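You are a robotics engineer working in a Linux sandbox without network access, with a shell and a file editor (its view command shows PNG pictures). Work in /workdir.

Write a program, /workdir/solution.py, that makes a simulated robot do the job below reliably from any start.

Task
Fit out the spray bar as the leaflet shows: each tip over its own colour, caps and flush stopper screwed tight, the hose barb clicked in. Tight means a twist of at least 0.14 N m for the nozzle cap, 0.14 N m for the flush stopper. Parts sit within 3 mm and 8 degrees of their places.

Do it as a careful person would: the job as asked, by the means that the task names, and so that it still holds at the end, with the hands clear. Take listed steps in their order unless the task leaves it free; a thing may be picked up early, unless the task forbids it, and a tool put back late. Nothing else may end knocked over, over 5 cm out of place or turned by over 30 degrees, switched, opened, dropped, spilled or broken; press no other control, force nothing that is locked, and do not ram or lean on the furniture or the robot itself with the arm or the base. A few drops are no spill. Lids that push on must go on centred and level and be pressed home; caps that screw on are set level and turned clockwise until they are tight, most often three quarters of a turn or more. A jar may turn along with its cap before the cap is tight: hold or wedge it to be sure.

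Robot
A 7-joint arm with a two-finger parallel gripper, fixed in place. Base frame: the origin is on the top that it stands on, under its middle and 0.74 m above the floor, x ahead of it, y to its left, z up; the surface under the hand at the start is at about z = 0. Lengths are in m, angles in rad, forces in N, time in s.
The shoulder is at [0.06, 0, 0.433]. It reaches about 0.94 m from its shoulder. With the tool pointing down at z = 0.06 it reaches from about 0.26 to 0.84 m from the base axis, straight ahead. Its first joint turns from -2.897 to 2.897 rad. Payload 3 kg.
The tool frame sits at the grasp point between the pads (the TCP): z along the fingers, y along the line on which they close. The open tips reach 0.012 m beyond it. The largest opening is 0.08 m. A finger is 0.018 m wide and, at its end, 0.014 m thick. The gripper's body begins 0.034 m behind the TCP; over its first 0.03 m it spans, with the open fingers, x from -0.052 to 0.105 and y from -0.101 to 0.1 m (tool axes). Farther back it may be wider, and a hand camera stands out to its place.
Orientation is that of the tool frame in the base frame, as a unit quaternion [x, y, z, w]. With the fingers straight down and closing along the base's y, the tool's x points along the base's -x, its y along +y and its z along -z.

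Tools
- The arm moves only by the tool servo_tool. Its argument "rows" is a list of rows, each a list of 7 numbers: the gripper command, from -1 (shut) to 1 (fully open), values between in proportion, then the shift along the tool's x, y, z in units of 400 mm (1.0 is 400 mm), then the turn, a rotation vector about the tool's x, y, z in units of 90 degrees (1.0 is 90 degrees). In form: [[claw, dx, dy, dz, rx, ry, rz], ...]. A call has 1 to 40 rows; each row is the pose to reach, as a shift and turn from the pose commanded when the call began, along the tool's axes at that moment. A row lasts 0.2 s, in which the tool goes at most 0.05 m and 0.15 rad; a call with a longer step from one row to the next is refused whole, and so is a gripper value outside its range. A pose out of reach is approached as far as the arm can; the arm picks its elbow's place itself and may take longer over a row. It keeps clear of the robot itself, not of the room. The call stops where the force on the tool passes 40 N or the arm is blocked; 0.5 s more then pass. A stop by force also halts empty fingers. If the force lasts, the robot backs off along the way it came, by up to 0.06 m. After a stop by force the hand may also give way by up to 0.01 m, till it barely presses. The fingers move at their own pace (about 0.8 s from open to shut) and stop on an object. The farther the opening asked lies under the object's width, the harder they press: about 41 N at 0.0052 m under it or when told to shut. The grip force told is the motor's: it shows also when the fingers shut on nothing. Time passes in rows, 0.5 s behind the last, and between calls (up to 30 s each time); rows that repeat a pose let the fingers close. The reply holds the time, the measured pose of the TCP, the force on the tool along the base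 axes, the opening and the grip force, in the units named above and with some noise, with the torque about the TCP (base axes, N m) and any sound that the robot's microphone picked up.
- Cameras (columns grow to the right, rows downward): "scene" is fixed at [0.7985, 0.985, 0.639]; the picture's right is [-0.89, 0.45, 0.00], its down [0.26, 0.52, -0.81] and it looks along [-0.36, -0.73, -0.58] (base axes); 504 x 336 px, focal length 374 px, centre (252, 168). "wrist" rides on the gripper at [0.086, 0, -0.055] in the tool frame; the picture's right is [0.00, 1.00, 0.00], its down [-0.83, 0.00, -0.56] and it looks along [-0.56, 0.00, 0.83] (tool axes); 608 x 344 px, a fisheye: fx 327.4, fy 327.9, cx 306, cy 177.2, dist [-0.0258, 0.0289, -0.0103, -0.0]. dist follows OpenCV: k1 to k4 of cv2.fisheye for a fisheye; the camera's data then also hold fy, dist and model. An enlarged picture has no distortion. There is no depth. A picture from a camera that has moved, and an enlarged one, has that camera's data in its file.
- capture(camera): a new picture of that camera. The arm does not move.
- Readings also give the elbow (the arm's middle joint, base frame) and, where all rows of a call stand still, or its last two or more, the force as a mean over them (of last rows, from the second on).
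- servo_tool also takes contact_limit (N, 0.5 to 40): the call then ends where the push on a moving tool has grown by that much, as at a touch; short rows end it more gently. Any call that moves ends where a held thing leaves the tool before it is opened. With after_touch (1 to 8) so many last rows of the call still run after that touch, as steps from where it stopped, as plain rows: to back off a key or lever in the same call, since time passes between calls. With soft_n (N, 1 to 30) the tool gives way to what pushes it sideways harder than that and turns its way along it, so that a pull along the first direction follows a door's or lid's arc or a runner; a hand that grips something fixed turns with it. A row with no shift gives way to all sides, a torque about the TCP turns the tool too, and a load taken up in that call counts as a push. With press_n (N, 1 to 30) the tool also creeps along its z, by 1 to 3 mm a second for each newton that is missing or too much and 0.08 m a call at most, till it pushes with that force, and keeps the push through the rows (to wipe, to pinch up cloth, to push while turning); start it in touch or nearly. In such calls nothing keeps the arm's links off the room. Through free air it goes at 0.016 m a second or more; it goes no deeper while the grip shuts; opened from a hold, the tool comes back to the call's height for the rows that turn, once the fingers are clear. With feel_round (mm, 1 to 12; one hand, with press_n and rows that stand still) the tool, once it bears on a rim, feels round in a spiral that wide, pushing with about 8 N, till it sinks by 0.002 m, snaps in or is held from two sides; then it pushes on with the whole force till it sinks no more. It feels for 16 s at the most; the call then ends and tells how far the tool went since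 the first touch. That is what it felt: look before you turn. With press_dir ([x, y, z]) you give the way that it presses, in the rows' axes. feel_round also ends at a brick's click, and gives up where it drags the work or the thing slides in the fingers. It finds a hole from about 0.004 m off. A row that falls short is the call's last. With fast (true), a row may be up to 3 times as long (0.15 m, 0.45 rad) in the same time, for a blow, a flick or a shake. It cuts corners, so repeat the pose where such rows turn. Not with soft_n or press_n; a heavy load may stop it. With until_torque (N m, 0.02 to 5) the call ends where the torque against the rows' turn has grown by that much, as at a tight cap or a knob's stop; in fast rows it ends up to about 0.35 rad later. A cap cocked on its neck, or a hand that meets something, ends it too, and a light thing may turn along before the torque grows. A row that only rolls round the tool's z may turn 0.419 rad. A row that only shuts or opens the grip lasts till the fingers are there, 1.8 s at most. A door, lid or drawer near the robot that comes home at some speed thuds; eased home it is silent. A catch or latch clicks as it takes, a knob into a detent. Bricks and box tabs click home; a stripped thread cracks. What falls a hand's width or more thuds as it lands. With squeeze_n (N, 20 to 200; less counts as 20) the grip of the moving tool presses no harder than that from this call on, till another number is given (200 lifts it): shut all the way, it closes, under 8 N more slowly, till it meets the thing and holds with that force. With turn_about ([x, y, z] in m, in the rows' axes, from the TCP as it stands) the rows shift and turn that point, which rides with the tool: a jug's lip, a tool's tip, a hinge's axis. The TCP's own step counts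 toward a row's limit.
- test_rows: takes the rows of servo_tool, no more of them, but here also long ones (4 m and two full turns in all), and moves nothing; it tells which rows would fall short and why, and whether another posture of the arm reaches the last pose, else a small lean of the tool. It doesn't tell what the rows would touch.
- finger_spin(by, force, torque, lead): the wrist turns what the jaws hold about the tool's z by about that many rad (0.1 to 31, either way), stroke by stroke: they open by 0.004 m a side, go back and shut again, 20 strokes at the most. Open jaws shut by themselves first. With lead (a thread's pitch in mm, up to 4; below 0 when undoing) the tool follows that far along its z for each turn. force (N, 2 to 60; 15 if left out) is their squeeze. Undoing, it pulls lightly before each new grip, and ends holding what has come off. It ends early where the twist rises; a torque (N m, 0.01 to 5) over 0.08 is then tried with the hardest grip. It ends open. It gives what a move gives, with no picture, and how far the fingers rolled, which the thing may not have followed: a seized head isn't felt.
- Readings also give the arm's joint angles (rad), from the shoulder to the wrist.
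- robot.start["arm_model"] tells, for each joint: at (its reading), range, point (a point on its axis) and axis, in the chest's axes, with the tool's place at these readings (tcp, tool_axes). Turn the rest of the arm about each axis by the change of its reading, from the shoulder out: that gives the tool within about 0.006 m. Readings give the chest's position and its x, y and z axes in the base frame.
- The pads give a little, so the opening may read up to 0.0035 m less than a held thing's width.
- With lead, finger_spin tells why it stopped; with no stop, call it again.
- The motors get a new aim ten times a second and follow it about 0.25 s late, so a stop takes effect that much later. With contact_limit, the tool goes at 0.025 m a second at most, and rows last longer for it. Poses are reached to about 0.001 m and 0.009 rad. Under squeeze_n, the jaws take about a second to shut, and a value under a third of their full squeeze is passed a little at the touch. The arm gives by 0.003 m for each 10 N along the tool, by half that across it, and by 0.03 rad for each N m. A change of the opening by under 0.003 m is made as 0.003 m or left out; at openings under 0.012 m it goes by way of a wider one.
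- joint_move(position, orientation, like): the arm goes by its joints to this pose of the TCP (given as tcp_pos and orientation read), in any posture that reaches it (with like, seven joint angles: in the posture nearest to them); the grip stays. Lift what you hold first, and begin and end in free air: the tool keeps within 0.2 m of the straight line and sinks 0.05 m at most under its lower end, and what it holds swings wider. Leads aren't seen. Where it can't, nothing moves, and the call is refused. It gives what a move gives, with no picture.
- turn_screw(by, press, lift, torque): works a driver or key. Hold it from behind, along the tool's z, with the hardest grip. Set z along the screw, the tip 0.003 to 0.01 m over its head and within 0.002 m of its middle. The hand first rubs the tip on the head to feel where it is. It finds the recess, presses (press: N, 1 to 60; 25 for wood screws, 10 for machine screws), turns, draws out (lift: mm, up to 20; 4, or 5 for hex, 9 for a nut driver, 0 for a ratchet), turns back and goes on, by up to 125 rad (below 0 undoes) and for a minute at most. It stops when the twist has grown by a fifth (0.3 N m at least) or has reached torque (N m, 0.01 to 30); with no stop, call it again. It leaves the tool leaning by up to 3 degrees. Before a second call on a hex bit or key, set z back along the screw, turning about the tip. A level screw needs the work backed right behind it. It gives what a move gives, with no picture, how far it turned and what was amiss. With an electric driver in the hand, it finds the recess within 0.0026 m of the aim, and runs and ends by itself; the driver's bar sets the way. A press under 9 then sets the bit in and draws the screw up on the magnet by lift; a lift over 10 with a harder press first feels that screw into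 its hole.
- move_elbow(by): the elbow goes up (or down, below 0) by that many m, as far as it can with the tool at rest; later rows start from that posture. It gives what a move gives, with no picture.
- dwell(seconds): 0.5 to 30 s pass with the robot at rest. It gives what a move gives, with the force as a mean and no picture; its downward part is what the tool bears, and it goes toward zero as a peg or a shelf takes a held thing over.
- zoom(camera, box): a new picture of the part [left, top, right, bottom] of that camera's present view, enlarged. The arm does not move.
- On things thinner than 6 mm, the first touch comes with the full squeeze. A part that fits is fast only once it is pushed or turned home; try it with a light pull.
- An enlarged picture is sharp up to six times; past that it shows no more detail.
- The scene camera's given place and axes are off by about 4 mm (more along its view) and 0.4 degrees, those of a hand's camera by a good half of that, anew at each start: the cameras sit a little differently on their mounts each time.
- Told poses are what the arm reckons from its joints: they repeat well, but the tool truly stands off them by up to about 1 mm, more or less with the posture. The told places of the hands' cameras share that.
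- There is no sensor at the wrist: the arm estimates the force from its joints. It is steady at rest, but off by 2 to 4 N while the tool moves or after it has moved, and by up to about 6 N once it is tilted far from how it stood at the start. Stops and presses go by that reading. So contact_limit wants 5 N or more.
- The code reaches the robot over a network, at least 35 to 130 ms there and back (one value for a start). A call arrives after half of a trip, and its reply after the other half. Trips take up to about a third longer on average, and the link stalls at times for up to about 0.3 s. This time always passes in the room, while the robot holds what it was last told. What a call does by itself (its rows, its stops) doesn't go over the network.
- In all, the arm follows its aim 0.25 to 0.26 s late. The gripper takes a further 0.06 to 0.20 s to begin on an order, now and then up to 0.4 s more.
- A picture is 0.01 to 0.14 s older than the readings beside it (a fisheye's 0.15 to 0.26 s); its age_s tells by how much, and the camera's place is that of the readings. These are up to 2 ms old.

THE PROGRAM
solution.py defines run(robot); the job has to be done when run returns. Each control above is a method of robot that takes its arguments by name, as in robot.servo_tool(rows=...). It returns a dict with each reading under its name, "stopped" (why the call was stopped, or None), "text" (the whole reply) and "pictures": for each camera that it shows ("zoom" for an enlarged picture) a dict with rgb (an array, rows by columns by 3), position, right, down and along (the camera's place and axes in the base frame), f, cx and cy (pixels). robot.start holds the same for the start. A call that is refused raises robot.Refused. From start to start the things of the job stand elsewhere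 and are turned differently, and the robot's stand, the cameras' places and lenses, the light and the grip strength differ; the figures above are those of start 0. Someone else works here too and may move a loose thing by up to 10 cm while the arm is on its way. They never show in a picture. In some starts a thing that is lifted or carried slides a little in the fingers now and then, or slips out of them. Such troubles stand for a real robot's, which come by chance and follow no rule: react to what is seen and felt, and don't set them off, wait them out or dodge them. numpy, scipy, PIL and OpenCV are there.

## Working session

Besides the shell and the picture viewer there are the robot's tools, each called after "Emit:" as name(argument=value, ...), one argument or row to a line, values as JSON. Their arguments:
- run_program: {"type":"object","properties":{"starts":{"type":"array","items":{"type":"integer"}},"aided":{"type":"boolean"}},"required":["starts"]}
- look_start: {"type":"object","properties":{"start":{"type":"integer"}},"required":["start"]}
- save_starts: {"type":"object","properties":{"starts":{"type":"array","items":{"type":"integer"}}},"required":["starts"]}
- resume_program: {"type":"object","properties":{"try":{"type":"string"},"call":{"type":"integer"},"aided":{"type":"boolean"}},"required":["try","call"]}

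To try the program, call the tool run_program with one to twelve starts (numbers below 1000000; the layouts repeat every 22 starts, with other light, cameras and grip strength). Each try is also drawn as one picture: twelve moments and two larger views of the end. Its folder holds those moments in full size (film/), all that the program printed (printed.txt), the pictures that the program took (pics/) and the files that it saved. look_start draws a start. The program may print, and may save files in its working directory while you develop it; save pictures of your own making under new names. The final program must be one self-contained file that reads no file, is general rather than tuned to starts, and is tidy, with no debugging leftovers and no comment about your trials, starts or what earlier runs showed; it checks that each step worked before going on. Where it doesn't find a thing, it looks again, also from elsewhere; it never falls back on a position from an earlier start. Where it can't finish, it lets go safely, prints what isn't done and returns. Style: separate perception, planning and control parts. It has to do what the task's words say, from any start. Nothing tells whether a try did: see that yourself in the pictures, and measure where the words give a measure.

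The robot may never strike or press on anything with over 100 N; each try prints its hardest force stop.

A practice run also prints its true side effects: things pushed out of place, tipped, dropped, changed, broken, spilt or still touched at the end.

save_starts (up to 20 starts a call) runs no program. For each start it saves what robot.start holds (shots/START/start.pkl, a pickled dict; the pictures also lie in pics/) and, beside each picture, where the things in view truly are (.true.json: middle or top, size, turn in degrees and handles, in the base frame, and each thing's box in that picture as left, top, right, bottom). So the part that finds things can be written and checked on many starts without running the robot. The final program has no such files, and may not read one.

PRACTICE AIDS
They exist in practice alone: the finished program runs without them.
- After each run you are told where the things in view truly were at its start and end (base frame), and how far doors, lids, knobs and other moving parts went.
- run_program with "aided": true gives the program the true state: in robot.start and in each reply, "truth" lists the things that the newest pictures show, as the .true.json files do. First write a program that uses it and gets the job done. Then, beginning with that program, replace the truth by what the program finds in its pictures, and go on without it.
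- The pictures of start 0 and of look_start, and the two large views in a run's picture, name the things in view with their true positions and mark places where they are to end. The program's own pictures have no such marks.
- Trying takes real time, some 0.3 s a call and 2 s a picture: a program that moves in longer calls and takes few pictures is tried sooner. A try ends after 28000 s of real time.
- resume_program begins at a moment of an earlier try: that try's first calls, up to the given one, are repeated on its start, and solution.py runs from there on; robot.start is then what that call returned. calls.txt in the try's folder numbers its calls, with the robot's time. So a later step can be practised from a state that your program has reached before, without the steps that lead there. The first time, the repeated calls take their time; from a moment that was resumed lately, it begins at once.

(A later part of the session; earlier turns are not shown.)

```bash
cd /workdir; cat src/d_find.py
```

```text
@dataclass(eq=False)
class Bar:
    pose: Pose
    paints: dict             # each nozzle's knob colour
    offsets: dict            # how far each port was seen off its nominal place

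    def mouth(self, port, depth=0.0):
        """The point on a port's axis, so many mm under its rim."""
        return self.pose.apply(np.array([port.along, 0, port.top - depth]) * MM) + self.offsets.get(port, 0)

    @property
    def solids(self):
        return [(piece, self.pose) for piece in BAR]

    @property
    def level(self):
        return self.pose.p[2]


def from_above(views, points, image_of):
    """The mean of what the views show at the points, and whether any of them shows it."""
    total, count = 0.0, 0.0
    for view in views:
        seen = (~view.cover(view.fingers, 3)).astype(np.float32)
        pixels = view.project(points)
        total, count = total + sample(image_of(view) * seen, pixels), count + sample(seen, pixels)
    return (total / np.maximum(count, 0.5)).astype(np.float32), count > 0.5


def level_grid(middle, half, cell):
    ticks = np.arange(-round(half / cell), round(half / cell) + 1) * cell
    return middle + np.stack([*np.meshgrid(ticks, ticks), np.zeros((len(ticks),) * 2)], -1)


def find_bar(views):
    """Finds the long dark body with three coloured knobs on one side, to about a centimetre."""
    cell, paints = 4 * MM, [paint for paint in HUES if paint in TIPS]
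    grid, local = level_grid(np.array([0, 0, 0.04]), 1.1, cell), level_grid(np.zeros(3), 0.24, cell)
    dark, _ = from_above(views, grid, lambda v: v.evidence("dark"))
    colour, _ = from_above(views, grid, lambda v: np.max([v.evidence(paint) for paint in paints], axis=0))
    best = (0.0, None)
    for angle in np.radians(np.arange(0, 360, 2)):
        x, y, _ = np.moveaxis(local @ turn(angle * UP), -1, 0)
        body = (np.abs(x) < 0.2) & (np.abs(y) < 0.012)
        beside = (np.abs(x) < 0.235) & (np.abs(np.abs(y) - 0.03) < 0.01) | (np.abs(np.abs(x) - 0.225) < 0.012) & (np.abs(y) < 0.02)
        knobs = np.any([np.hypot(x - p.along * MM, y - KNOB[1]) < 0.007 for p in NOZZLES], axis=0)
        score = (cv2.filter2D(dark, -1, body / body.sum() - beside / beside.sum())
                 + cv2.filter2D(colour, -1, 0.5 * knobs / knobs.sum()))
        _, top, _, (u, v) = cv2.minMaxLoc(score)
        if top > best[0]:
            best = (top, Pose(grid[v, u] * [1, 1, 0], turn(angle * UP)))
    return Bar(best[1], {}, {}) if best[0] > 0.75 else None


def read_knob(views, bar, port):
    patch = level_grid(bar.pose.apply(KNOB + [port.along * MM, 0, 0.008]), 0.008, MM)
    shares = {paint: from_above(views, patch, lambda v: v.evidence(paint))[0].mean() for paint in TIPS}
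    paint = max(shares, key=shares.get)
    return paint if shares[paint] > 0.25 else None


@dataclass(eq=False)
class Sighting:
    """A port's bore as one view shows it: its middle in the camera's axes."""
    view: View
    port: Port
    place: np.ndarray


def find_bore(view, bar, port, reach):
    """Finds the black disc of an empty port within reach of where it should be."""
    middle, circle = bar.mouth(port, CHAMFER), ring(port.bore * MM, 0, 72)
    grid = level_grid(middle, reach + 10 * MM, 0.25 * MM)
    radius = np.linalg.norm(level_grid(np.zeros(3), 9 * MM, 0.25 * MM), axis=-1) / MM - port.bore
    disc, rim = radius < 0, (radius > 0.3) & (radius < 2.5)
    light = np.minimum(sample(view.tone[..., 2], view.project(grid)), -0.9)
    _, contrast, _, (u, v) = cv2.minMaxLoc(cv2.filter2D(light, -1, rim / rim.sum() - disc / disc.sum()))
    middle, scale = grid[v, u], view.scale(middle)
    for span in (1.2 * MM, 0.6 * MM, 0.4 * MM):
        pixels = view.project(middle + circle)
        along = unit(np.roll(pixels, -1, 0) - np.roll(pixels, 1, 0))
        normals = along[:, ::-1] * [1, -1]
        normals *= np.sign(np.sum(normals * (pixels - pixels.mean(0))))
        offsets, clear = find_edges(view, "bore", pixels, normals, span * scale)
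        J = np.column_stack([normals, np.sum(normals * (pixels - pixels.mean(0)), axis=1)]) * clear[:, None]
        move = least_squares(lambda m: J @ m - offsets * clear, np.zeros(3), loss="cauchy", f_scale=0.1 * MM * scale).x
        distance = np.linalg.norm(middle - view.camera.p) / (1 + move[2])
        middle = view.camera.p + distance * view.rays(view.project(middle) + move[:2])
    agreed = np.mean((clear > 0.5) & (np.abs(J @ move - offsets * clear) < 0.25 * MM * scale))
    return Sighting(view, port, view.camera.local(middle)) if contrast > 0.2 and agreed > 0.5 else None


def calibrate(eye, bar, sightings):
    """Finds the camera's true seat on the hand together with the bar's place, from bores seen from many sides."""
    def unpack(x):
        mount = eye.told @ Pose(x[:3], turn(x[3:6]))
        pose = Pose(bar.pose.p * [1, 1, 0] + x[6:9], turn(x[9] * UP) @ bar.pose.R)
        return mount, Bar(pose, bar.paints, dict(zip(PORTS, x[10:].reshape(-1, 3))))

    def misfit(x):
        mount, trial = unpack(x)
        errors = [x / spread]
        for s in sightings:
            place = (s.view.tool @ mount).local(trial.mouth(s.port, CHAMFER))
            errors.append((place[:2] / place[2] - s.place[:2] / s.place[2]) * place[2] / (0.2 * MM))
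        return np.concatenate(errors)

    spread = np.concatenate([[2.5 * MM, 2.5 * MM, 6 * MM], [0.005] * 3, [0.05, 0.05, 0.6 * MM, 0.2], [0.2 * MM] * 3 * len(PORTS)])
    solution = least_squares(misfit, np.zeros(len(spread)), x_scale=spread, loss="soft_l1", f_scale=2.0)
    eye.mount, bar = unpack(solution.x)
    return bar, solution.fun[len(spread):].reshape(-1, 2)


def find_leaflet(views, bar):
    """The leaflet stands on the table and faces the bar. Finds the pose that covers its paper best."""
    def probes(border):
        across, up = np.meshgrid(np.linspace(-1, 1, 9), np.linspace(0, 1, 5))
        half, side = LEAFLET_WIDTH / 2, np.array([1.0, 0, 0])
        lower = np.linspace(-half + border, half - border, 16)[:, None] * side
        flank = np.linspace(0.1, 0.9, 8)[:, None] * LEAFLET_SLOPE
        inner = [lower + border * unit(LEAFLET_SLOPE)] + [flank + s * (half - border) * side for s in (-1, 1)]
        outer = [lower + [0, border, 0]] + [flank + s * (half + border) * side for s in (-1, 1)]
        return np.vstack(inner + outer), np.repeat([1.0, -1.0], 32)

    def best_of(places, angles, border):
        points, signs = probes(border)
        scores = np.zeros((len(angles), len(places)))
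        for view in views:
            vote = (view.evidence("paper") - view.evidence("table")) * ~view.cover(view.fingers)
            vote = cv2.GaussianBlur(vote, (0, 0), 0.3 * border * view.scale(bar.pose.p))
            for score, angle in zip(scores, angles):
                score += sample(vote, view.project(places[:, None] + points @ turn(angle * UP).T)) @ signs
        a, p = np.unravel_index(np.argmax(scores), scores.shape)
        return scores[a, p], places[p], angles[a]

    places = level_grid(bar.pose.p, 0.45, 0.02).reshape(-1, 3)
    facing = [(places[(bar.pose.p - places) @ flat(angle + np.pi / 2) > 0.05], [angle]) for angle in np.radians(np.arange(0, 360, 8))]
    score, place, angle = max((best_of(*choice, 0.025) for choice in facing), key=lambda found: found[0])
    for step in (6 * MM, 2 * MM):
        score, place, angle = best_of(level_grid(place, 4 * step, step).reshape(-1, 3), angle + 3 * step * np.arange(-4, 5), 3 * MM + step)
    return Pose(place, turn(angle * UP)) if score > 20 else None


def fit_firmly(views, thing, firm, loose, **options):
    """Fits with the firm spread, unless the loose one explains the pictures clearly better."""
    first = fit(views, thing, firm, **options)
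    second = fit(views, thing, loose, **options) if first.match < 0.9 else first
    return second if second.match > first.match + 0.08 else first


def crossing(views, points):
    """Where the views' lines of sight through the points meet, and by how much they miss each other."""
    origins = np.array([view.camera.p for view in views])
    across = np.array([np.eye(3) - np.outer(ray, ray) for ray in unit(np.array(points) - origins)])
    point = np.linalg.solve(across.sum(0) + 1e-3 * np.eye(3), np.einsum("nij,nj->i", across, origins) + 1e-3 * points[0])
    return point, np.linalg.norm(np.einsum("nij,nj->ni", across, point - origins), axis=1).max()


def identify(views, kind, place, others, reach):
    """The likeliest way in which a part of the kind lies within reach of the place."""
    hidden = [view.cover(others, 0.8 * MM * view.scale(place)) for view in views]
    found = []
    for rest in kind.rests:
        guesses = [search(view, kind, resting_poses(kind, rest, place), reach, mask) for view, mask in zip(views, hidden)]
        guess = max(guesses, key=lambda thing: thing.match)
        if guess.match > 0.3:
            middle, miss = crossing(views, [thing.middle for thing in guesses])
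            if miss < 2.5 * MM and min(thing.match for thing in guesses) > 0.3:
                guess = Thing(kind, guess.pose.shifted(middle - guess.middle), guess.match)
            thing = fit_firmly(views, guess, (4 * MM, 4 * MM, 4 * MM, 0.005, 0.005, 0.2), (4 * MM, 4 * MM, 4 * MM, 0.08, 0.08, 0.2), others=others)
            usual = 1.0 if rest == kind.rests[0] else 0.92
            found.append(Thing(kind, thing.pose, np.sqrt(thing.match * guess.match) * usual * marks_agree(views, thing)))
    return max(found, key=lambda thing: thing.match, default=None)


def marks_agree(views, thing):
    """A cap's outline is the same either way up; its closed end shows a small dark hole in a plain face."""
    if thing.kind is not CAP or abs(thing.pose.axis[2]) < 0.8:
        return 1.0
    height = 20 * MM if thing.pose.axis[2] > 0 else 0
    hole, face, rim = (np.mean([np.median(sample(view.tone[..., 2], view.project(thing.pose.apply(ring(radius * MM, height)))))
                                for view in views]) for radius in (5, 9.5, 13.4))
    closed = face - hole > 0.15 and abs(face - rim) < 0.15
    return 1.0 if closed == (height > 0) else 0.7


def spot(view, kind, level, others):
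    """All parts of the kind that a view shows clear of the known solids."""
    hidden = view.cover(list(others) + view.fingers, 1.5 * MM * view.scale(view.on_level(view.frame / 2, level)) + 1)
    mask = (view.evidence(kind.paint) > 0.5) & ~hidden
    count, labels, stats, middles = cv2.connectedComponentsWithStats(mask.astype(np.uint8))
    things = []
    for label in sorted(range(1, count), key=lambda label: -stats[label, cv2.CC_STAT_AREA]):
        place = view.on_level(middles[label], level + min(kind.centre[2], 0.01)) * [1, 1, 0] + level * UP
        share = stats[label, cv2.CC_STAT_AREA] / (kind.size * view.scale(place)) ** 2
        red, yellow, _ = np.median(view.tone[labels == label], axis=0) if 0.25 < share < 6 else (np.nan,) * 3
        if not 0.25 < share < 6 or (kind.paint in ("brass", "yellow") and (red - 0.1 * yellow > 0.07) != (kind.paint == "brass")):
            continue
        thing = identify([view], kind, place, others, 0.8 * kind.size + 6 * MM)
        if thing and thing.match > 0.4 and all(np.linalg.norm(thing.middle - t.middle) > kind.size for t in things):
            things.append(thing)
    return things


def visible_share(view, thing, others):
    """How much of a thing's outline the view can show."""
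    return len(outline(view, thing, others)[0]) * 0.7 * MM / (4.5 * thing.kind.size)


def paint_agrees(view, thing, others):
    """How well the pixels in a thing's paint agree with those where it should show among the others, within 2 mm."""
    cell = 0.3 * MM * view.scale(thing.middle)
    pixels = view.project(thing.middle) + cell * np.stack(np.meshgrid(*[np.arange(-80, 81)] * 2), -1)
    rays, solids = view.rays(pixels[7:-7, 7:-7]).reshape(-1, 3), thing.solids + list(others) + view.fingers
    entries = np.array([piece.entry(pose.local(view.camera.p), rays @ pose.R) for piece, pose in solids])
    painted = np.array([piece.paint == thing.kind.paint for piece, _ in solids])
    expected = (painted[entries.argmin(0)] & np.isfinite(entries.min(0))).reshape(147, 147).astype(np.float32)
    seen = (sample(view.evidence(thing.kind.paint), pixels) > 0.5).astype(np.float32)
    both = cv2.matchTemplate(seen, expected, cv2.TM_CCORR).max()
    return both / max(expected.sum() + seen.sum() - both, 1)


def fit_in_hand(view, load, others):
    """Where a held part truly sits in the fingers, given where it was thought to; it may have slid or swung."""
    axes, spread = view.tool.R, (1.5 * MM, 0.4 * MM, 1.5 * MM, 0.25 if load.kind is SEAL else 0.03, 0.1, 0.05)
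    thing = Thing(load.kind, view.tool @ load.pose)
    best = fit_firmly([view], thing, (0.4 * MM, 0.3 * MM, 0.2 * MM, 0.02, 0.008, 0.03), spread, axes=axes, others=others, reach=2.5 * MM)
    if best.match < 0.7:
        for swing, x, z in itertools.product((0, -0.2, 0.2, -0.45, 0.45), (0, -4 * MM, 4 * MM), (0, -4 * MM, 4 * MM)):
            start = thing.pose.turned(swing * axes[:, 1], view.tool.apply([0, 0, 0.006])).shifted(axes @ [x, 0, z])
            other = fit([view], Thing(load.kind, start), spread, axes, others, 2.5 * MM)
            best = other if other.match > best.match + 0.1 else best
            if best.match > 0.8:
                break
    return in_hand(best, view.tool)


def in_hand(thing, tool):
    return Thing(thing.kind, tool.inverse() @ thing.pose, thing.match)


def seal_shows(view, seal, site):
    """How well the view agrees with a seal lying flat on its strainer, and how well with a bare strainer."""
    strainer = min(site.fitted, key=lambda other: np.linalg.norm(other.middle - seal.middle))
    port = [(piece, pose) for piece, pose in site.bar.solids if np.linalg.norm(pose.apply(piece.points.mean(0)) - seal.middle) < 0.06]
    return [paint_agrees(view, strainer, port + solids) for solids in (seal.solids, [])]


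def sits_right(view, thing, site):
    """The part as the view shows it, if it sits level where it should; else None."""
    if thing.kind is SEAL:
        covered, bare = seal_shows(view, thing, site)
        return thing if covered > max(0.5, bare + 0.1) else None
    seen = fit([view], thing, (0.4 * MM, 0.4 * MM, 2 * MM, 0.03, 0.03, 0.15), others=site.fixtures, reach=2.5 * MM)
    off = seen.pose.p - thing.pose.p
    if seen.match > 0.55 and np.hypot(*off[:2]) < 2 * MM and abs(off[2]) < 2 * MM and angle_between(seen.pose.axis, UP) < 0.1:
        return Thing(thing.kind, Pose(thing.pose.p, turn(heading(seen.pose.R[:, 0]) * UP)), seen.match)
    return None


class Site:
    """What is known of the workplace so far."""

    def __init__(self):
        self.bar, self.leaflet = None, None
        self.loose, self.fitted, self.bumps = [], [], []

    @property
    def fixtures(self):
        """The solids that stay where they are, and may hide a loose part."""
        leaflet = [(LEAFLET, self.leaflet)] if self.leaflet else []
        return STAND + self.bar.solids + leaflet + [solid for thing in self.fitted for solid in thing.solids]

    def around(self, thing):
        """The solids near a thing, without its own."""
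        near = [other for other in self.loose if other is not thing and np.linalg.norm(other.middle - thing.middle) < 0.1]
        return self.fixtures + [solid for other in near for solid in other.solids]

    @contextlib.contextmanager
    def also(self, thing):
        """Counts a part in for a while that may or may not sit on its port."""
        self.fitted.append(thing)
        try:
            yield
        finally:
            self.fitted.remove(thing)

    def seat(self, kind, port, home=False):
        return Pose(self.bar.mouth(port, port.top - kind.heights[1 + home]), np.eye(3))

    def note(self, thing):
        """Adds a part, in place of those that were seen there before."""
        same = [other for other in self.loose if np.linalg.norm((other.middle - thing.middle)[:2]) < max(other.kind.size, thing.kind.size)]
        if all(other.kind is thing.kind or other.match < thing.match for other in same):
            self.loose = [other for other in self.loose if other not in same] + [thing]

    def take_in(self, view):
        for kind in KINDS:
            for thing in spot(view, kind, self.bar.level + (0.01 if kind is SEAL else 0.002), self.fixtures):
                if thing.match > (0.7 if kind is SEAL else 0.55):
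                    self.note(thing)

    def forget(self, thing):
        self.loose = [other for other in self.loose if other is not thing]
```

```bash
cd /workdir; cat src/e_kin.py src/f_plan.py
```

```text
# ---------------------------------------------------------------------------- planning

def stacked(poses):
    return np.array([pose.p for pose in poses]), np.array([pose.R for pose in poses])


class Kinematics:
    """Forward and inverse kinematics, for many postures at once."""

    def __init__(self, start):
        model = start["arm_model"]
        chest = Pose(np.array(start["chest position"]), np.array(start["chest axes"]).T)
        self.at = np.array(model["at"])
        self.low, self.high = np.array(model["range"]).T
        self.points = chest.apply(model["point"])
        self.axes = unit(np.array(model["axis"]) @ chest.R.T)
        self.tool = Pose(chest.apply(model["tcp"]), Rotation.from_quat(start["orientation"]).as_matrix())
        self.skew = np.array([np.cross(np.eye(3), a) for a in self.axes])

    def forward(self, q):
        """Tool places, tool axes, and a point on and the way of each joint's axis."""
        q = np.atleast_2d(q) - self.at
        n = len(q)
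        R, t = np.tile(np.eye(3), (n, 1, 1)), np.zeros((n, 3))
        points, axes = np.empty((n, 7, 3)), np.empty((n, 7, 3))
        for j, K in enumerate(self.skew):
            points[:, j], axes[:, j] = R @ self.points[j] + t, R @ self.axes[j]
            a = q[:, j, None, None]
            R = R @ (np.eye(3) + np.sin(a) * K + (1 - np.cos(a)) * (K @ K))
            t = points[:, j] - R @ self.points[j]
        return R @ self.tool.p + t, R @ self.tool.R, points, axes

    def inverse(self, poses, seed=None):
        """Postures for the poses, with the elbow high or near the seed, and which of them hold."""
        p, R = stacked(poses)
        if seed is not None:
            return self._solve(p, R, np.broadcast_to(seed, (len(p), 7)))
        q, ok = self._solve(p, R, self._upright(p, R))
        for swivel in (0.8, -0.8):
            left = np.flatnonzero(~ok)
            if len(left):
                q[left], ok[left] = self._solve(p[left], R[left], self._upright(p[left], R[left]) + swivel * np.array([-0.7, 0, 1, 0, -0.5, 0, 0]))
        return q, ok

    def strain(self, q):
        """How near the postures come to the joints' stops, or to a sideways elbow."""
        slack = np.minimum(q - self.low, self.high - q)
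        return np.sum(np.maximum(0, 1 - slack / 0.3) ** 2, axis=-1) + 0.3 * q[..., 2] ** 2

    def _solve(self, p, R, q):
        low, high = self.low + 0.06, self.high - 0.06
        q = np.clip(q, low, high)
        rest = q.copy()
        for step in range(60):
            tp, tR, points, axes = self.forward(q)
            error = np.hstack([p - tp, 0.3 * rotvec_of(R @ tR.transpose(0, 2, 1))])
            size = np.linalg.norm(error, axis=1)
            if step == 59 or (step > 8 and size.max() < 1e-4):
                break
            J = np.concatenate([np.cross(axes, tp[:, None] - points), 0.3 * axes], 2).transpose(0, 2, 1)
            error *= np.minimum(1, 0.1 / np.maximum(size, 1e-9))[:, None]
            pull = np.zeros_like(q)
            if step < 40:
                pull[:, 2] = 0.3 * (rest[:, 2] - q[:, 2])
                pull += 0.5 * (np.clip(q, low + 0.15, high - 0.15) - q)
            free = np.ones_like(q)
            for _ in range(2):
                Jf = J * free[:, None]
                gain = Jf.transpose(0, 2, 1) @ np.linalg.inv(Jf @ Jf.transpose(0, 2, 1) + 1e-4 * np.eye(6))
                move = pull * free + (gain @ (error[..., None] - Jf @ pull[..., None]))[..., 0]
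                free = free * ~(((q <= low) & (move < 0)) | ((q >= high) & (move > 0)))
            q = np.clip(q + np.clip(move, -0.4, 0.4), low, high)
        return q, size < 5e-4

    def _upright(self, p, R):
        wrist = p - 0.207 * R[:, :, 2] - self.points[0]
        swing = np.arctan2(wrist[:, 1], wrist[:, 0])
        out = np.clip((np.hypot(wrist[:, 0], wrist[:, 1]) - 0.25) / 0.5, 0, 1)
        yaw = np.arctan2(-R[:, 1, 0], -R[:, 0, 0])
        middle = (self.low[6] + self.high[6]) / 2
        zero = np.zeros(len(p))
        return np.stack([swing, 1.3 * out - 0.2, zero, 2.85 - 1.9 * out, zero, 0.4 + 0.6 * out,
                         middle + wrap(swing - yaw - middle)], 1)



def skin(piece, step):
    """Points all over a piece's surface, about a step apart."""
    dots = [piece.points]
    for triangle in piece.points[ConvexHull(piece.points).simplices]:
        n = int(np.ceil(2 * np.linalg.norm(triangle - np.roll(triangle, 1, 0), axis=1).max() / step))
        dots.append(np.array([(i, j, n - i - j) for i in range(n + 1) for j in range(n + 1 - i)]) @ triangle / n)
    dots = np.vstack(dots)
    tree, wanted = cKDTree(dots), np.ones(len(dots), bool)
    for k, dot in enumerate(dots):
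        if wanted[k]:
            wanted[[near for near in tree.query_ball_point(dot, 0.8 * step) if near > k and near >= len(piece.points)]] = False
    return dots[wanted]


FINGER_SKIN = skin(FINGER, 6 * MM)
HAND_SKIN = np.vstack([skin(piece, 17 * MM) for piece in HAND])
WRIST_BALLS = np.array([[0, 0, -130, 47], [0, -60, -135, 35], [0, 0, -170, 52], [0, 0, -210, 56], [0, 0, -250, 52]]) * MM
FAR = 0.03


def hand_balls(gap, load=None):
    """The hand at that opening, and what it holds, as balls in the tool's frame: x, y, z and radius."""
    finger = FINGER_SKIN + [0, gap / 2, 0]
    parts = [(finger, 0), (finger * [1, -1, 1], 0), (HAND_SKIN, 3 * MM)]
    if load is not None:
        parts.append((load.pose.apply(load.kind.points[::4]), 0))
    return np.vstack([np.column_stack([points, np.full(len(points), radius)]) for points, radius in parts] + [WRIST_BALLS])


class Room:
    """What the hand and the arm have to keep clear of: the table at its level, and solids with their padding."""

    def __init__(self, level, solids, padded=()):
        self.level, self.lumps = level, []
        for (piece, pose), padding in [(s, 0.0) for s in (BERTH, *solids)] + [(s, 0.012) for s in padded]:
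            points, normals = pose.apply(piece.points), piece.planes[:, :3] @ pose.R.T
            self.lumps.append((points.min(0) - padding, points.max(0) + padding,
                               normals, piece.planes[:, 3] - normals @ pose.p - padding))

    def distance(self, points, radii, berth=True):
        """The least gap between the solids and each row of balls, up to FAR."""
        gaps = np.full(points.shape[:2], FAR)
        reach = radii + FAR
        low, high = (points - reach[:, None]).min(1), (points + reach[:, None]).max(1)
        for lump_low, lump_high, normals, offsets in self.lumps[0 if berth else 1:]:
            rows = np.flatnonzero(np.all((high > lump_low) & (low < lump_high), axis=1))
            row, ball = np.nonzero(points[rows, :, 2] - reach < lump_high[2])
            near = points[rows[row], ball]
            keep = np.all((near + reach[ball, None] > lump_low) & (near - reach[ball, None] < lump_high), axis=1)
            at = rows[row[keep]], ball[keep]
            gaps[at] = np.minimum(gaps[at], (near[keep] @ normals.T + offsets).max(1) - radii[at[1]])
        return gaps.min(1)

    def hand_gaps(self, p, R, balls):
        """For each tool pose: the gap to the solids and the gap to the table."""
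        points = p[:, None] + balls[:, :3] @ R.transpose(0, 2, 1)
        return self.distance(points, balls[:, 3]), (points[..., 2] - balls[:, 3]).min(1) - self.level

    def arm_gaps(self, points, axes):
        """For each posture: the gap between the wrist or forearm and anything else."""
        wrist, elbow, side = points[:, 5], points[:, 3], axes[:, 5]
        balls = np.stack([wrist + share * (elbow - wrist) + s * side for share in (0, 0.2, 0.45) for s in (-0.07, 0, 0.07)], 1)
        radii = np.full(balls.shape[1], 0.06)
        return np.minimum(self.distance(balls, radii, berth=False), (balls[..., 2] - radii).min(1) - self.level)

    def in_sight(self, origin, targets):
        """The share of the targets that no solid hides from the origin."""
        points = origin + np.linspace(0.15, 0.985, 60)[:, None] * (np.atleast_2d(targets) - origin)[:, None]
        return float(np.mean(self.distance(points, np.zeros(60), berth=False) > 0))


@dataclass(eq=False)
class Way:
    """A way in from free air to a working pose, in straight stretches."""
    poses: list              # the first lies in free air, the last is the working pose
    gap: float               # the fingers' opening on the way
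    cost: float
    note: object = None
    posture: np.ndarray = None

    def steps(self, length=8 * MM):
        counts = [int(np.ceil(a.gap_to(b)[0] / length)) for a, b in zip(self.poses, self.poses[1:])]
        return [Pose(a.p + k / n * (b.p - a.p), b.R) for a, b, n in zip(self.poses, self.poses[1:], counts)
                for k in range(n)] + self.poses[-1:]


def crowding(gaps, wanted=8 * MM):
    return 3 * np.maximum(0, 1 - gaps / wanted) ** 2


def within_finger(x, z):
    """How far a point lies within the finger's outline, as seen along the line on which it closes."""
    return np.minimum(np.minimum(0.009 - np.abs(x), 0.012 - z), (0.0188 - np.abs(x) - z) / np.sqrt(2))


def pad_seat(hold, axis, up, height):
    """Where on the pads (x, z of the tool) a hold's middle should lie, and how firm that is (0 to 1).

    axis and up are the part's axis and the vertical in the tool's axes; height is the hold's above the floor.
    """
    middle, length = np.mean(hold.span) * MM, np.ptp(hold.span) * MM
    seats = np.stack(np.meshgrid(np.arange(-9, 9.1, 0.5), [0], np.arange(-3, 12.1, 0.5)), -1).reshape(-1, 3) * MM
    tips = FINGER.points[FINGER.points[:, 2] > -0.01] * [1, 0, 1]
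    along, above = (tips[None] - seats[:, None]) @ axis + middle, (tips[None] - seats[:, None]) @ up + height
    allowed = (along.min(1) >= hold.lowest * MM) & (above.min(1) > 0.8 * MM)
    line = seats[:, None] + np.linspace(-0.5, 0.5, 7)[:, None] * length * axis
    inside = np.minimum(within_finger(line[..., 0], line[..., 2]), line[..., 2] + 0.005)
    firmness = np.clip(inside / (3 * MM), 0, 1).mean(1) * allowed
    best = np.argmax(firmness - np.linalg.norm(seats - [0, 0, 0.006], axis=1))
    return seats[best], firmness[best]


def closing_lines(thing, hold):
    """The level directions along which the pads may close on a part, each with a cost."""
    axis = thing.pose.axis
    if hold.across:
        spin, leeway = hold.across
        offsets = np.arange(-leeway, leeway + 1, 8)
        lines = [(thing.pose.R @ flat(np.radians(spin + offset)), 0.6 * (offset / max(leeway, 1)) ** 2) for offset in offsets]
    elif abs(axis[2]) > 0.9:
        lines = [(flat(angle), 0.0) for angle in np.radians(np.arange(0, 180, 10))]
    else:
        lines = [(unit(np.cross(axis, UP)), 0.0)]
    return [(sign * flat(heading(line)), cost + 10 * line[2] ** 2) for line, cost in lines if abs(line[2]) < 0.35 for sign in (1, -1)]


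def grasp_poses(thing):
    """Every tool pose that takes the part by one of its holds, with the width held and a cost."""
    standing = thing.standing
    pitches = (0, -12, -24, -36, -46, 12, 24) if standing else range(-48, 31, 6)
    lean = 4 if thing.kind is SEAL and not thing.perched else 20
    seats = {}
    for rank, hold in enumerate(thing.kind.holds):
        middle = thing.pose.apply(UP * np.mean(hold.span) * MM)
        height = middle[2] - thing.floor + (0.008 if thing.perched else 0)
        for (line, extra), pitch in itertools.product(closing_lines(thing, hold), pitches):
            R = tool_axes(heading(line) - np.pi / 2, np.radians(pitch))
            key = rank, *np.round(thing.pose.axis @ R, 1), pitch
            if key not in seats:
                seats[key] = pad_seat(hold, thing.pose.axis @ R, R[2], height)
            seat, firmness = seats[key]
            if firmness > 0.15:
                cost = extra + 2 * rank + 2.5 * (1 - firmness) + (abs(pitch) / lean if standing else (pitch / 50) ** 2)
                yield Pose(middle - R @ seat, R), hold.width * MM, cost


def pinch_poses(thing):
    """Tool poses that pinch the part anywhere between two opposite bulges, with the width held and a cost."""
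    points = thing.pose.apply(np.vstack([skin(piece, 1.5 * MM) for piece in thing.kind.pieces]))
    first = heading(thing.pose.R[:, 0] if thing.standing else thing.pose.axis)
    for yaw, pitch in itertools.product(first + np.radians(np.arange(0, 360, 10)), (0, -16, -32, -46, 14, 28)):
        R = tool_axes(yaw, np.radians(pitch))
        tips = thing.floor - (FINGER.points @ R[2]).min()
        places = np.array([thing.middle * [1, 1, 0] + ahead * MM * flat(yaw) + (tips + above * MM) * UP
                           for ahead in np.arange(-22.5, 23, 2.5) for above in (1, 4, 7, 11)])
        x, y, z = np.moveaxis((points @ R)[None] - (places @ R)[:, None], -1, 0)
        depth = within_finger(x, z)
        reach, contact, firmness = [], [], []
        for side in (y, -y):
            reach.append(np.where(depth > -0.8 * MM, side, -np.inf).max(1))
            touching = (side > reach[-1][:, None] - 0.5 * MM) & (depth > 0) & (z > -0.005)
            firmness.append(np.where(touching, depth, 0).max(1))
            contact.append([np.sum(c * touching, 1) / np.maximum(touching.sum(1), 1) for c in (x, z)])
        firmness, width = np.minimum(*firmness), np.maximum(reach[0] + reach[1], MM)
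        askew = np.linalg.norm(np.subtract(*contact), axis=0) / width
        costs = 8 * askew + 2.5 * np.maximum(0, 1 - firmness / (5 * MM)) + abs(pitch) / 40
        for k in np.flatnonzero((firmness > 1.8 * MM) & (askew < 0.35) & (width > 4 * MM)):
            yield Pose(places[k] + R[:, 1] * (reach[0][k] - reach[1][k]) / 2, R), round(width[k] / MM) * MM, costs[k]


class Planner:
    """Chooses viewpoints, grasps, placings and routes in a room."""

    def __init__(self, kinematics, room, posture):
        self.kinematics, self.room, self.posture = kinematics, room, posture

    def sift(self, ways, load=None, least=1.2 * MM, doubt=None):
        """Yields those of the ways that the arm can go, roughly the cheapest first."""
        for gap in {way.gap for way in ways}:
            group, balls = [way for way in ways if way.gap == gap], hand_balls(gap)
            poses = list({way.poses[-1]: None for way in group})
            gaps, heights = self.room.hand_gaps(*stacked(poses), balls)
            costs = {pose: cost + (doubt(pose.apply(balls[:, :3])) if doubt else 0)
                     for pose, cost, free in zip(poses, crowding(gaps), (gaps > least) & (heights > 0)) if free}
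            for way in group:
                way.cost += costs.get(way.poses[-1], np.inf)
        ways, served = sorted((way for way in ways if way.cost < np.inf), key=lambda way: way.cost), set()
        while ways := [way for way in ways if way.poses[-1] not in served]:
            batch, ways = ways[:40], ways[40:]
            inner, reached = self.kinematics.inverse([way.poses[-1] for way in batch])
            outer, entered = self.kinematics.inverse([way.poses[0] for way in batch], inner)
            gaps = np.minimum(*(self.room.arm_gaps(*self.kinematics.forward(q)[2:]) for q in (inner, outer)))
            costs = (np.maximum(self.kinematics.strain(inner), self.kinematics.strain(outer)) + crowding(gaps, 0.02)
                     + 0.12 * np.abs(outer - self.posture).max(1) + 0.5 * np.abs(outer - inner).max(1))
            for way, posture, cost in zip(batch, outer, costs):
                way.posture, way.cost = posture, way.cost + cost
            for way in sorted(itertools.compress(batch, reached & entered & (gaps > 0)), key=lambda way: way.cost):
                if way.poses[-1] not in served and self._free(way, load(way) if load else None, least):
                    served.add(way.poses[-1])
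                    yield way
            served.update(way.poses[-1] for way in itertools.compress(batch, ~reached))

    def _free(self, way, load, least):
        p, R = stacked(way.steps())
        gaps = self.room.hand_gaps(p, R, hand_balls(way.gap))[0]
        if load is not None:
            points = p[:, None] + load.pose.apply(load.kind.points[::2]) @ R.transpose(0, 2, 1)
            carried = self.room.distance(points, np.zeros(points.shape[1]))
            if carried.min() < min(carried[-1] - 0.5 * MM, least):
                return False
        return gaps.min() > least and gaps[0] > 6 * MM

    def viewpoints(self, eye, target, distance, tilt, gap, unlike=(), aside=0.0, rolls=(0,), leeway=25):
        """Poses that show the target about tilt degrees off the vertical, from other sides than the rays in unlike.

        The target comes aside degrees under the picture's middle; the camera is rolled by one of the rolls.
        """
        way = eye.told.R @ [0, np.sin(np.radians(aside)), np.cos(np.radians(aside))]
        slant = np.degrees(angle_between(way, UP))
        probes = target + np.vstack([ring(8 * MM, 0, 6), [0, 0, 0]]) + 3 * MM * UP
        ways = []
        for yaw, more, farther, roll in itertools.product(range(0, 360, 20), (0, -0.5, 0.5, 1, 1.6), (1, 0.8, 1.3), rolls):
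            R = tool_axes(np.radians(yaw), np.radians(tilt + more * leeway - slant)) @ turn(np.radians(roll) * way)
            ray = R @ way
            camera = target - farther * distance * ray
            cost = abs(more) + 3 * abs(np.log(farther)) + sum(3 * max(0, 1 - angle_between(ray, other) / 0.8) for other in unlike)
            ways.append(Way([Pose(camera - R @ eye.told.p, R)], gap, cost, camera))
        for way in ways:
            way.cost += np.inf if way.poses[0].p[2] < self.room.level + 0.06 else 0
        found = itertools.islice(self.sift(ways, least=0.015), 30)
        return sorted(found, key=lambda way: way.cost + 5 * (1 - self.room.in_sight(way.note, probes)))

    def grasps(self, thing, poses, doubt=None):
        """Ways to the poses, with the width held as their note: from above, along the fingers or low from the side."""
        ways = []
        for pose, width, cost in poses:
            side = unit(np.cross(pose.R[:, 1], UP))
            tracks = [([0.06 * UP], 0), ([0.06 * UP - 0.035 * pose.axis, -0.035 * pose.axis], 0.6)]
            tracks += [([0.06 * UP + s * side, 0.003 * UP + s * side, 0.002 * UP], 1.2) for s in (-0.035, 0.035)]
            for (play, narrow), (track, awkward) in itertools.product(((12 * MM, 0), (5 * MM, 0.8)), tracks):
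                ways.append(Way([pose.shifted(shift) for shift in track] + [pose], width + play, cost + narrow + awkward, width))
        return self.sift(ways, lambda way: in_hand(thing, way.poses[-1]), doubt=doubt)

    def placings(self, load, width, seat, step=15):
        """Ways that set the held part down in the seat's pose, turned about the vertical as suits the arm.

        Where the fingers can't go all the way down, the way ends a little higher and the part is to drop.
        """
        middle = seat.apply(load.kind.centre)
        goals = [seat.turned(spin * UP, middle) for spin in np.radians(np.arange(0, 360, step))]
        poses = [goal @ load.pose.inverse() for goal in goals]
        (p, R), rises = stacked(poses), np.arange(0, 6.1, 0.5) * MM
        clear = np.array([np.minimum(*self.room.hand_gaps(p + rise * UP, R, hand_balls(width))) > 0.6 * MM for rise in rises])
        ways = [Way([pose.shifted((rise + 0.045) * UP), pose.shifted(rise * UP)], width + 8 * MM,
                    100 * rise + angle_between(pose.axis, -UP) ** 2, goal)
                for pose, goal, rise, possible in zip(poses, goals, rises[clear.argmax(0)], clear.any(0)) if possible]
        return self.sift(ways, least=0.3 * MM)

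    def transfers(self, thing, seat):
        """Yields the grasps from which a part can be brought to its seat, roughly the cheapest first."""
        grasps, placings = itertools.islice(self.grasps(thing, grasp_poses(thing)), 64), {}
        while batch := list(itertools.islice(grasps, 8)):
            for grasp in batch:
                load = in_hand(thing, grasp.poses[-1])
                key = grasp.note, *np.round(load.pose.axis, 1)
                if key not in placings:
                    placings[key] = next(self.placings(load, grasp.note, seat), None)
                grasp.cost += placings[key].cost if placings[key] else np.inf
            yield from sorted((grasp for grasp in batch if grasp.cost < np.inf), key=lambda grasp: grasp.cost)

    def route(self, goal, gap, load=None):
        """Postures that lead to the goal posture along straight, free lines of the joints; None if there are none."""
        balls, ends = hand_balls(gap, load), np.array([self.posture, goal])
        end_gaps, end_heights = self._posture_gaps(ends, balls)

        def free(postures):
            away = np.abs(postures[:, None] - ends).max(2)
            gaps, heights = self._posture_gaps(postures, balls)
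            return ((gaps >= np.minimum(0.012, (end_gaps - 1.5 * MM + 0.03 * away).min(1)))
                    & (heights >= np.minimum(0.04, (end_heights - 2 * MM + 0.03 * away).min(1))))

        nodes, known = ends, {}
        for more in (lambda: ends[:0], lambda: self._stopovers(ends), lambda: self._detours(ends)):
            more = more()
            nodes = np.vstack([nodes, more[free(more)] if len(more) else more])
            if chain := self._search(nodes, free, known):
                return [leg for a, b in zip(chain, chain[1:]) for leg in self._legs(nodes[a], nodes[b])]
        return None

    def _search(self, nodes, free, known):
        """The shortest chain of free lines from the first node to the second. Lines are tested only as needed."""
        lengths = np.abs(nodes[:, None] - nodes).max(2) + 0.8
        while len(known) < 150:
            for (a, b), passable in known.items():
                lengths[a, b] = lengths[a, b] if passable else np.inf
            before = dijkstra(lengths, indices=0, return_predecessors=True)[1]
            if before[1] < 0:
                break
            chain = [1]
            while chain[0]:
                chain.insert(0, before[chain[0]])
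            for a, b in zip(chain, chain[1:]):
                if (a, b) not in known:
                    known[a, b] = free(np.linspace(nodes[a], nodes[b], int((lengths[a, b] - 0.8) / 0.03) + 4)).all()
                if not known[a, b]:
                    break
            else:
                return chain
        return None

    def _detours(self, ends):
        """Postures strewn about the ends and between them."""
        chance = np.random.default_rng(0)
        shares = np.clip(chance.uniform(-0.5, 1.5, (120, 1)), 0, 1)
        postures = ends[0] + shares * (ends[1] - ends[0]) + chance.normal([0, -0.2, 0, -0.2, 0, 0, 0], 0.3, (120, 7))
        return np.clip(postures, self.kinematics.low + 0.1, self.kinematics.high - 0.1)

    def _stopovers(self, ends):
        """Postures over either end, and upright ones between and beside them."""
        p, R = self.kinematics.forward(ends)[:2]
        lifted = [(Pose(p[k] + rise * UP, R[k]), ends[k]) for k in (0, 1) for rise in (0.05, 0.12, 0.24)]
        for share, height in itertools.product((0, 0.33, 0.67, 1), (0.2, 0.38)):
            seed = ends[0] + share * (ends[1] - ends[0])
            place, axes = (x[0] for x in self.kinematics.forward(seed)[:2])
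            for reach in (np.clip(np.hypot(*place[:2]), 0.36, 0.7), 0.42):
                lifted.append((Pose(reach * flat(heading(place)) + height * UP, tool_axes(heading(np.cross(axes[:, 1], UP)))), seed))
        q, ok = self.kinematics.inverse([pose for pose, _ in lifted], np.array([seed for _, seed in lifted]))
        return q[ok]

    def _posture_gaps(self, q, balls):
        p, R, points, axes = self.kinematics.forward(q)
        gaps, heights = self.room.hand_gaps(p, R, balls)
        return np.minimum(gaps, self.room.arm_gaps(points, axes)), heights

    def _legs(self, a, b):
        """Cuts a line of the joints into legs on which the tool goes fairly straight."""
        p = self.kinematics.forward(np.linspace(a, b, 20))[0]
        if np.linalg.norm(p - np.linspace(p[0], p[-1], len(p)), axis=1).max() < 0.14 and p[:, 2].min() > min(p[[0, -1], 2]) - 0.03:
            return [b]
        return self._legs(a, (a + b) / 2) + self._legs((a + b) / 2, b)


def room_of(site, without=None):
    """The room as far as it is known. Before the bar is found, anything may stand about up to 0.29 m high."""
    if site.bar is None:
        return Room(0.29, STAND)
    things = [thing for thing in site.loose + site.fitted if thing is not without]
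    padded = [(piece, site.bar.pose) for piece in BEYOND] + ([(LEAFLET, site.leaflet)] if site.leaflet else [])
    return Room(site.bar.level, STAND + site.bar.solids + site.bumps + [solid for thing in things for solid in thing.solids], padded)


def free_places(site, views, near):
    """Places on bare table, within easy reach and well clear of everything, the handiest first."""
    grid = level_grid(site.bar.pose.p, 0.5, 0.005)
    bare, seen = from_above(views, grid, lambda view: view.evidence("table"))
    room = ndimage.distance_transform_edt(seen & (bare > 0.5)) * 0.005
    places, room = grid[::4, ::4].reshape(-1, 3), room[::4, ::4].ravel()
    x, y, _ = site.bar.pose.local(places).T
    apart = np.min([np.linalg.norm(places - thing.middle, axis=1) for thing in site.loose] + [np.full(len(places), 0.13)], axis=0)
    costs = (np.linalg.norm(places - near, axis=1) + 3 * np.maximum(0, np.abs(np.hypot(*places[:, :2].T) - 0.52) - 0.1)
             + 8 * np.maximum(0, 0.14 - np.hypot(np.maximum(0, np.abs(x) - 0.2), y)) + 3 * (0.13 - apart)
             + 8 * np.maximum(0, 0.06 - room) + 2 * np.maximum(0, -y - 0.05))
    return places[[k for k in np.argsort(costs) if room[k] > 0.03 and apart[k] > 0.05]]
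```

```bash
cd /workdir; cat src/g_arm.py
```

```text
# ---------------------------------------------------------------------------- control

class Setback(Exception):
    """A step went wrong, but another look and another try may mend it."""


class DeadEnd(Exception):
    """The job can't go on."""


class Arm:
    """Moves the arm and the fingers, and keeps the newest reading."""

    SHORT = "the arm fell short"

    def __init__(self, robot):
        self.robot, self.reading = robot, robot.start
        self.kinematics = Kinematics(robot.start)
        self.claw = 1.0
        self.aim = self.pose     # the pose last commanded, from which rows are reckoned

    @property
    def pose(self):
        return tool_pose(self.reading)

    @property
    def posture(self):
        return np.array(self.reading["joint angles"])

    @property
    def gap(self):
        return self.reading["finger_gap"]

    @property
    def holding(self):
        return self.claw == -1 and self.gap > 2 * MM

    @property
    def heard(self):
        return "heard:" in self.reading["text"]

    def _take(self, reading, aim):
        self.reading = reading
        distance, angle = aim.gap_to(self.pose)
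        self.aim = aim if distance < 1.4 * MM and angle < 0.016 and not reading["stopped"] else self.pose
        return reading["stopped"] or (self.SHORT if distance > 8 * MM or angle > 0.06 else None)

    def _rows(self, steps):
        return [[self.claw, *row] for row in (np.asarray(steps, float) / np.repeat([0.4, np.pi / 2], 3)).tolist()]

    def _steps(self, poses):
        return [[*step.p, *rotvec_of(step.R)] for step in (self.aim.inverse() @ pose for pose in poses)]

    def servo(self, steps, **options):
        """Runs rows of a shift (m) and a turn (rad) in the tool's axes; tells why they stopped short, if they did."""
        aim = self.aim @ Pose(np.array(steps[-1][:3], float), turn(steps[-1][3:]))
        return self._take(self.robot.servo_tool(rows=self._rows(steps), **options), aim)

    def follow(self, poses, **options):
        for first in range(0, len(poses), 40):
            if stopped := self.servo(self._steps(poses[first:first + 40]), **options):
                return stopped
        return None

    def can_follow(self, poses):
        return not poses or "fall short" not in self.robot.test_rows(rows=self._rows(self._steps(poses)))["text"]

    def move(self, goal, pace=0.012, **options):
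        """Goes straight to the pose, by pace metres in a row."""
        return self.follow(line(self.aim, goal, pace), **options)

    def feel_along(self, poses, slow=0.008, force=7):
        """Goes through the poses, the last slow metres creeping, and stops at a touch. Tells how far short it stayed."""
        goal, way = poses[-1], poses[-1].p - poses[-2].p
        near = goal.shifted(-min(slow, np.linalg.norm(way)) * unit(way))
        corners = [self.aim, *poses[:-1], near]
        rows = [pose for a, b in zip(corners, corners[1:]) for pose in line(a, b, 5 * MM) + [b]] + line(near, goal, 1.5 * MM)
        return goal.gap_to(self.pose)[0] if self.follow(rows, contact_limit=force) else 0.0

    def open(self, gap):
        claw = float(np.clip(gap / 0.04 - 1, -0.99, 1))
        if abs(claw - self.claw) > 0.03 or self.claw == -1:
            self.claw = claw
            self.servo([np.zeros(6)])

    def grip(self, squeeze=200):
        self.claw = -1.0
        self.servo([np.zeros(6)], squeeze_n=squeeze)

    def swing(self, posture):
        """Goes to the posture along the straight line of the joints."""
        p, R = (x[0] for x in self.kinematics.forward(posture)[:2])
        try:
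            return self._take(self.robot.joint_move(position=p.tolist(), orientation=Rotation.from_matrix(R).as_quat().tolist(),
                                                    like=posture.tolist()), Pose(p, R))
        except self.robot.Refused:
            postures = np.linspace(self.posture, posture, int(np.abs(posture - self.posture).sum() / 0.035) + 2)[1:]
            poses = [Pose(p, R) for p, R in zip(*self.kinematics.forward(postures)[:2])]
            return next(filter(None, (self.follow(poses[k:k + 20]) for k in range(0, len(poses), 20))), None)


class Scout:
    """Takes the hand about the room, takes pictures, and keeps the site up to date."""

    def __init__(self, robot):
        self.robot, self.arm, self.eye, self.site = robot, Arm(robot), Eye(robot.start), Site()
        self.surveys = []

    def planner(self, without=None):
        return Planner(self.arm.kinematics, room_of(self.site, without), self.arm.posture)

    def go(self, ways, load=None):
        """Takes the hand to the beginning of the first of the ways that it can get to, and returns that way."""
        for way in itertools.islice(ways, 6):
            route = self.planner().route(way.posture, self.arm.gap if load else way.gap, load)
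            if route is None:
                continue
            if not load:
                self.arm.open(way.gap)
            stopped = next(filter(None, map(self.arm.swing, route)), None)
            if not stopped and self.arm.can_follow(way.poses[1:]):
                return way
            if stopped not in (None, Arm.SHORT):
                raise Setback(f"stopped on the way: {stopped}")
        raise Setback("no free way leads there")

    def picture(self, box):
        time.sleep(0.3)
        return View(self.robot.zoom(camera="wrist", box=box)["pictures"]["zoom"], self.arm.pose, self.arm.gap, self.eye)

    def snap(self, target, half):
        return self.picture(self.eye.box(self.arm.pose, target, half))

    def look_at(self, target, distance, tilt, half, unlike=(), **options):
        """A view of what lies within half of the target, from another side than the views in unlike."""
        rays = [target - view.camera.p for view in unlike]
        gap = 0.08 if half > 0.1 or options.get("aside") else self.arm.gap
        self.go(self.planner().viewpoints(self.eye, target, distance, tilt, gap, rays, **options))
        return self.snap(target, half)

    def explore(self):
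        """Finds the bar, the leaflet and the parts, and learns where the camera truly sits."""
        self.arm.move(self.arm.pose.shifted(max(0.42 - self.arm.pose.p[2], 0) * UP), 0.03)
        overviews = self.find_bar()
        self.surveys = [self.survey(along, -0.02, 0.46) for along in (0, 0.28, -0.26)]
        self.site.leaflet = find_leaflet(overviews + self.surveys, self.site.bar) or self.site.leaflet
        self.gauge_ports()
        self.read_knobs()
        for view in self.surveys:
            self.site.take_in(view)

    def find_bar(self):
        views, (width, height) = [], self.eye.frame.tolist()
        for azimuth in np.radians((0, 50, -50, 100, -100)):
            R = tool_axes(azimuth + np.pi, -angle_between(self.eye.told.axis, UP))
            self.go(self.planner().sift([Way([Pose(0.45 * flat(azimuth) + 0.62 * UP - R @ self.eye.told.p, R)], 0.01, 0)]))
            views += [self.picture([left, 0, left + height, height]) for left in (0, width - height)]
            self.eye.learn_table(views)
            bar = find_bar(views)
            leaflet = bar and find_leaflet(views, bar)
            if leaflet:
                break
        if bar is None:
            raise DeadEnd("the spray bar can't be found")
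        self.site.bar, self.site.leaflet = bar, leaflet
        return views

    def survey(self, along, across, distance, unlike=()):
        """A wide view from above of a place in the bar's frame."""
        return self.look_at(self.site.bar.pose.apply([along, across, 0]), distance, 15 * bool(unlike), distance, unlike, leeway=15)

    def gauge_ports(self):
        """Looks at the empty bores from all sides, at several distances and all over the picture."""
        rough, views, sightings = self.site.bar, [], []
        plan = zip(itertools.cycle((NOZZLES[1], NOZZLES[0], FLUSH, NOZZLES[1], NOZZLES[2], INLET)), itertools.cycle((0.22, 0.17, 0.15, 0.15, 0.24)),
                   itertools.cycle(((0, (0,)), (20, (0,)), (-20, (0,)), (15, (90, -90)))))
        for port, distance, (aside, rolls) in itertools.islice(plan, 20):
            earlier = views[-2:] + [s.view for s in sightings if s.port is port]
            try:
                views.append(self.look_at(self.site.bar.mouth(port), distance, 30, 0.03, earlier, aside=aside, rolls=rolls, leeway=10))
            except Setback:
                continue
            if sighting := find_bore(views[-1], self.site.bar, port, 15 * MM if len(sightings) < 3 else 5 * MM):
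                sightings.append(sighting)
                self.site.bar, misfit = calibrate(self.eye, rough, sightings)
                if len(sightings) > 5 and np.abs(misfit).max() > 4:
                    del sightings[np.abs(misfit).max(1).argmax()]
                elif len(sightings) >= 12:
                    return
        if len(sightings) < 5:
            raise DeadEnd("the bar's ports can't be made out")
        self.site.bar = calibrate(self.eye, rough, sightings)[0]

    def read_knobs(self):
        bar = self.site.bar
        for port in NOZZLES:
            knob = bar.pose.apply(KNOB + [port.along * MM, 0, 0])
            bar.paints[port] = read_knob(self.surveys, bar, port) or read_knob([self.look_at(knob, 0.2, 10, 0.04)], bar, port)
            if bar.paints[port] is None:
                raise DeadEnd(f"the colour of the {port.name} can't be told")

    def scan(self, place):
        self.site.take_in(self.look_at(place * [1, 1, 0], 0.36, 0, 0.36, leeway=15))

    def find(self, kind):
        """A loose part of the kind, seen closely from two sides. Looks further and further afield for it."""
        refuted = []
        stations = ((along, across) for across in (0.14, -0.13, 0.01, 0.3) for along in (0, 0.22, -0.22, 0.44, -0.44))
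        for _ in range(40):
            guesses = [thing for thing in self.site.loose
                       if thing.kind is kind and sum(np.linalg.norm(thing.middle - place) < 0.012 for place in refuted) < 2]
            if guesses:
                guess = max(guesses, key=lambda thing: thing.match)
                if thing := self.examine(guess):
                    return thing
                refuted.append(guess.middle)
                self.scan(guess.middle)
            elif station := next(stations, None):
                with contextlib.suppress(Setback):
                    self.site.take_in(self.survey(*station, 0.34))
            else:
                break
        raise DeadEnd(f"no {kind.name} can be found")

    def examine(self, guess):
        """The part that lies about where the guess does, or None."""
        site, kind, views, thing = self.site, guess.kind, [], guess
        site.forget(guess)
        while len(views) < 2 or (len(views) < 3 and thing.match < 0.7):
            views.append(self.look_at(thing.middle, 0.17, 25, 0.06, views))
            place = thing.middle * [1, 1, 0] + np.clip(thing.floor, site.bar.level, None) * UP
            thing = identify(views, kind, place, site.fixtures, 0.02 if len(views) == 1 else 0.012)
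            if thing is None or thing.match < 0.4:
                return None
        for view in views:
            site.take_in(view)
        if thing.match < 0.58:
            return None
        site.loose = [other for other in site.loose if np.linalg.norm(other.middle - thing.middle) > kind.size] + [thing]
        return thing
```

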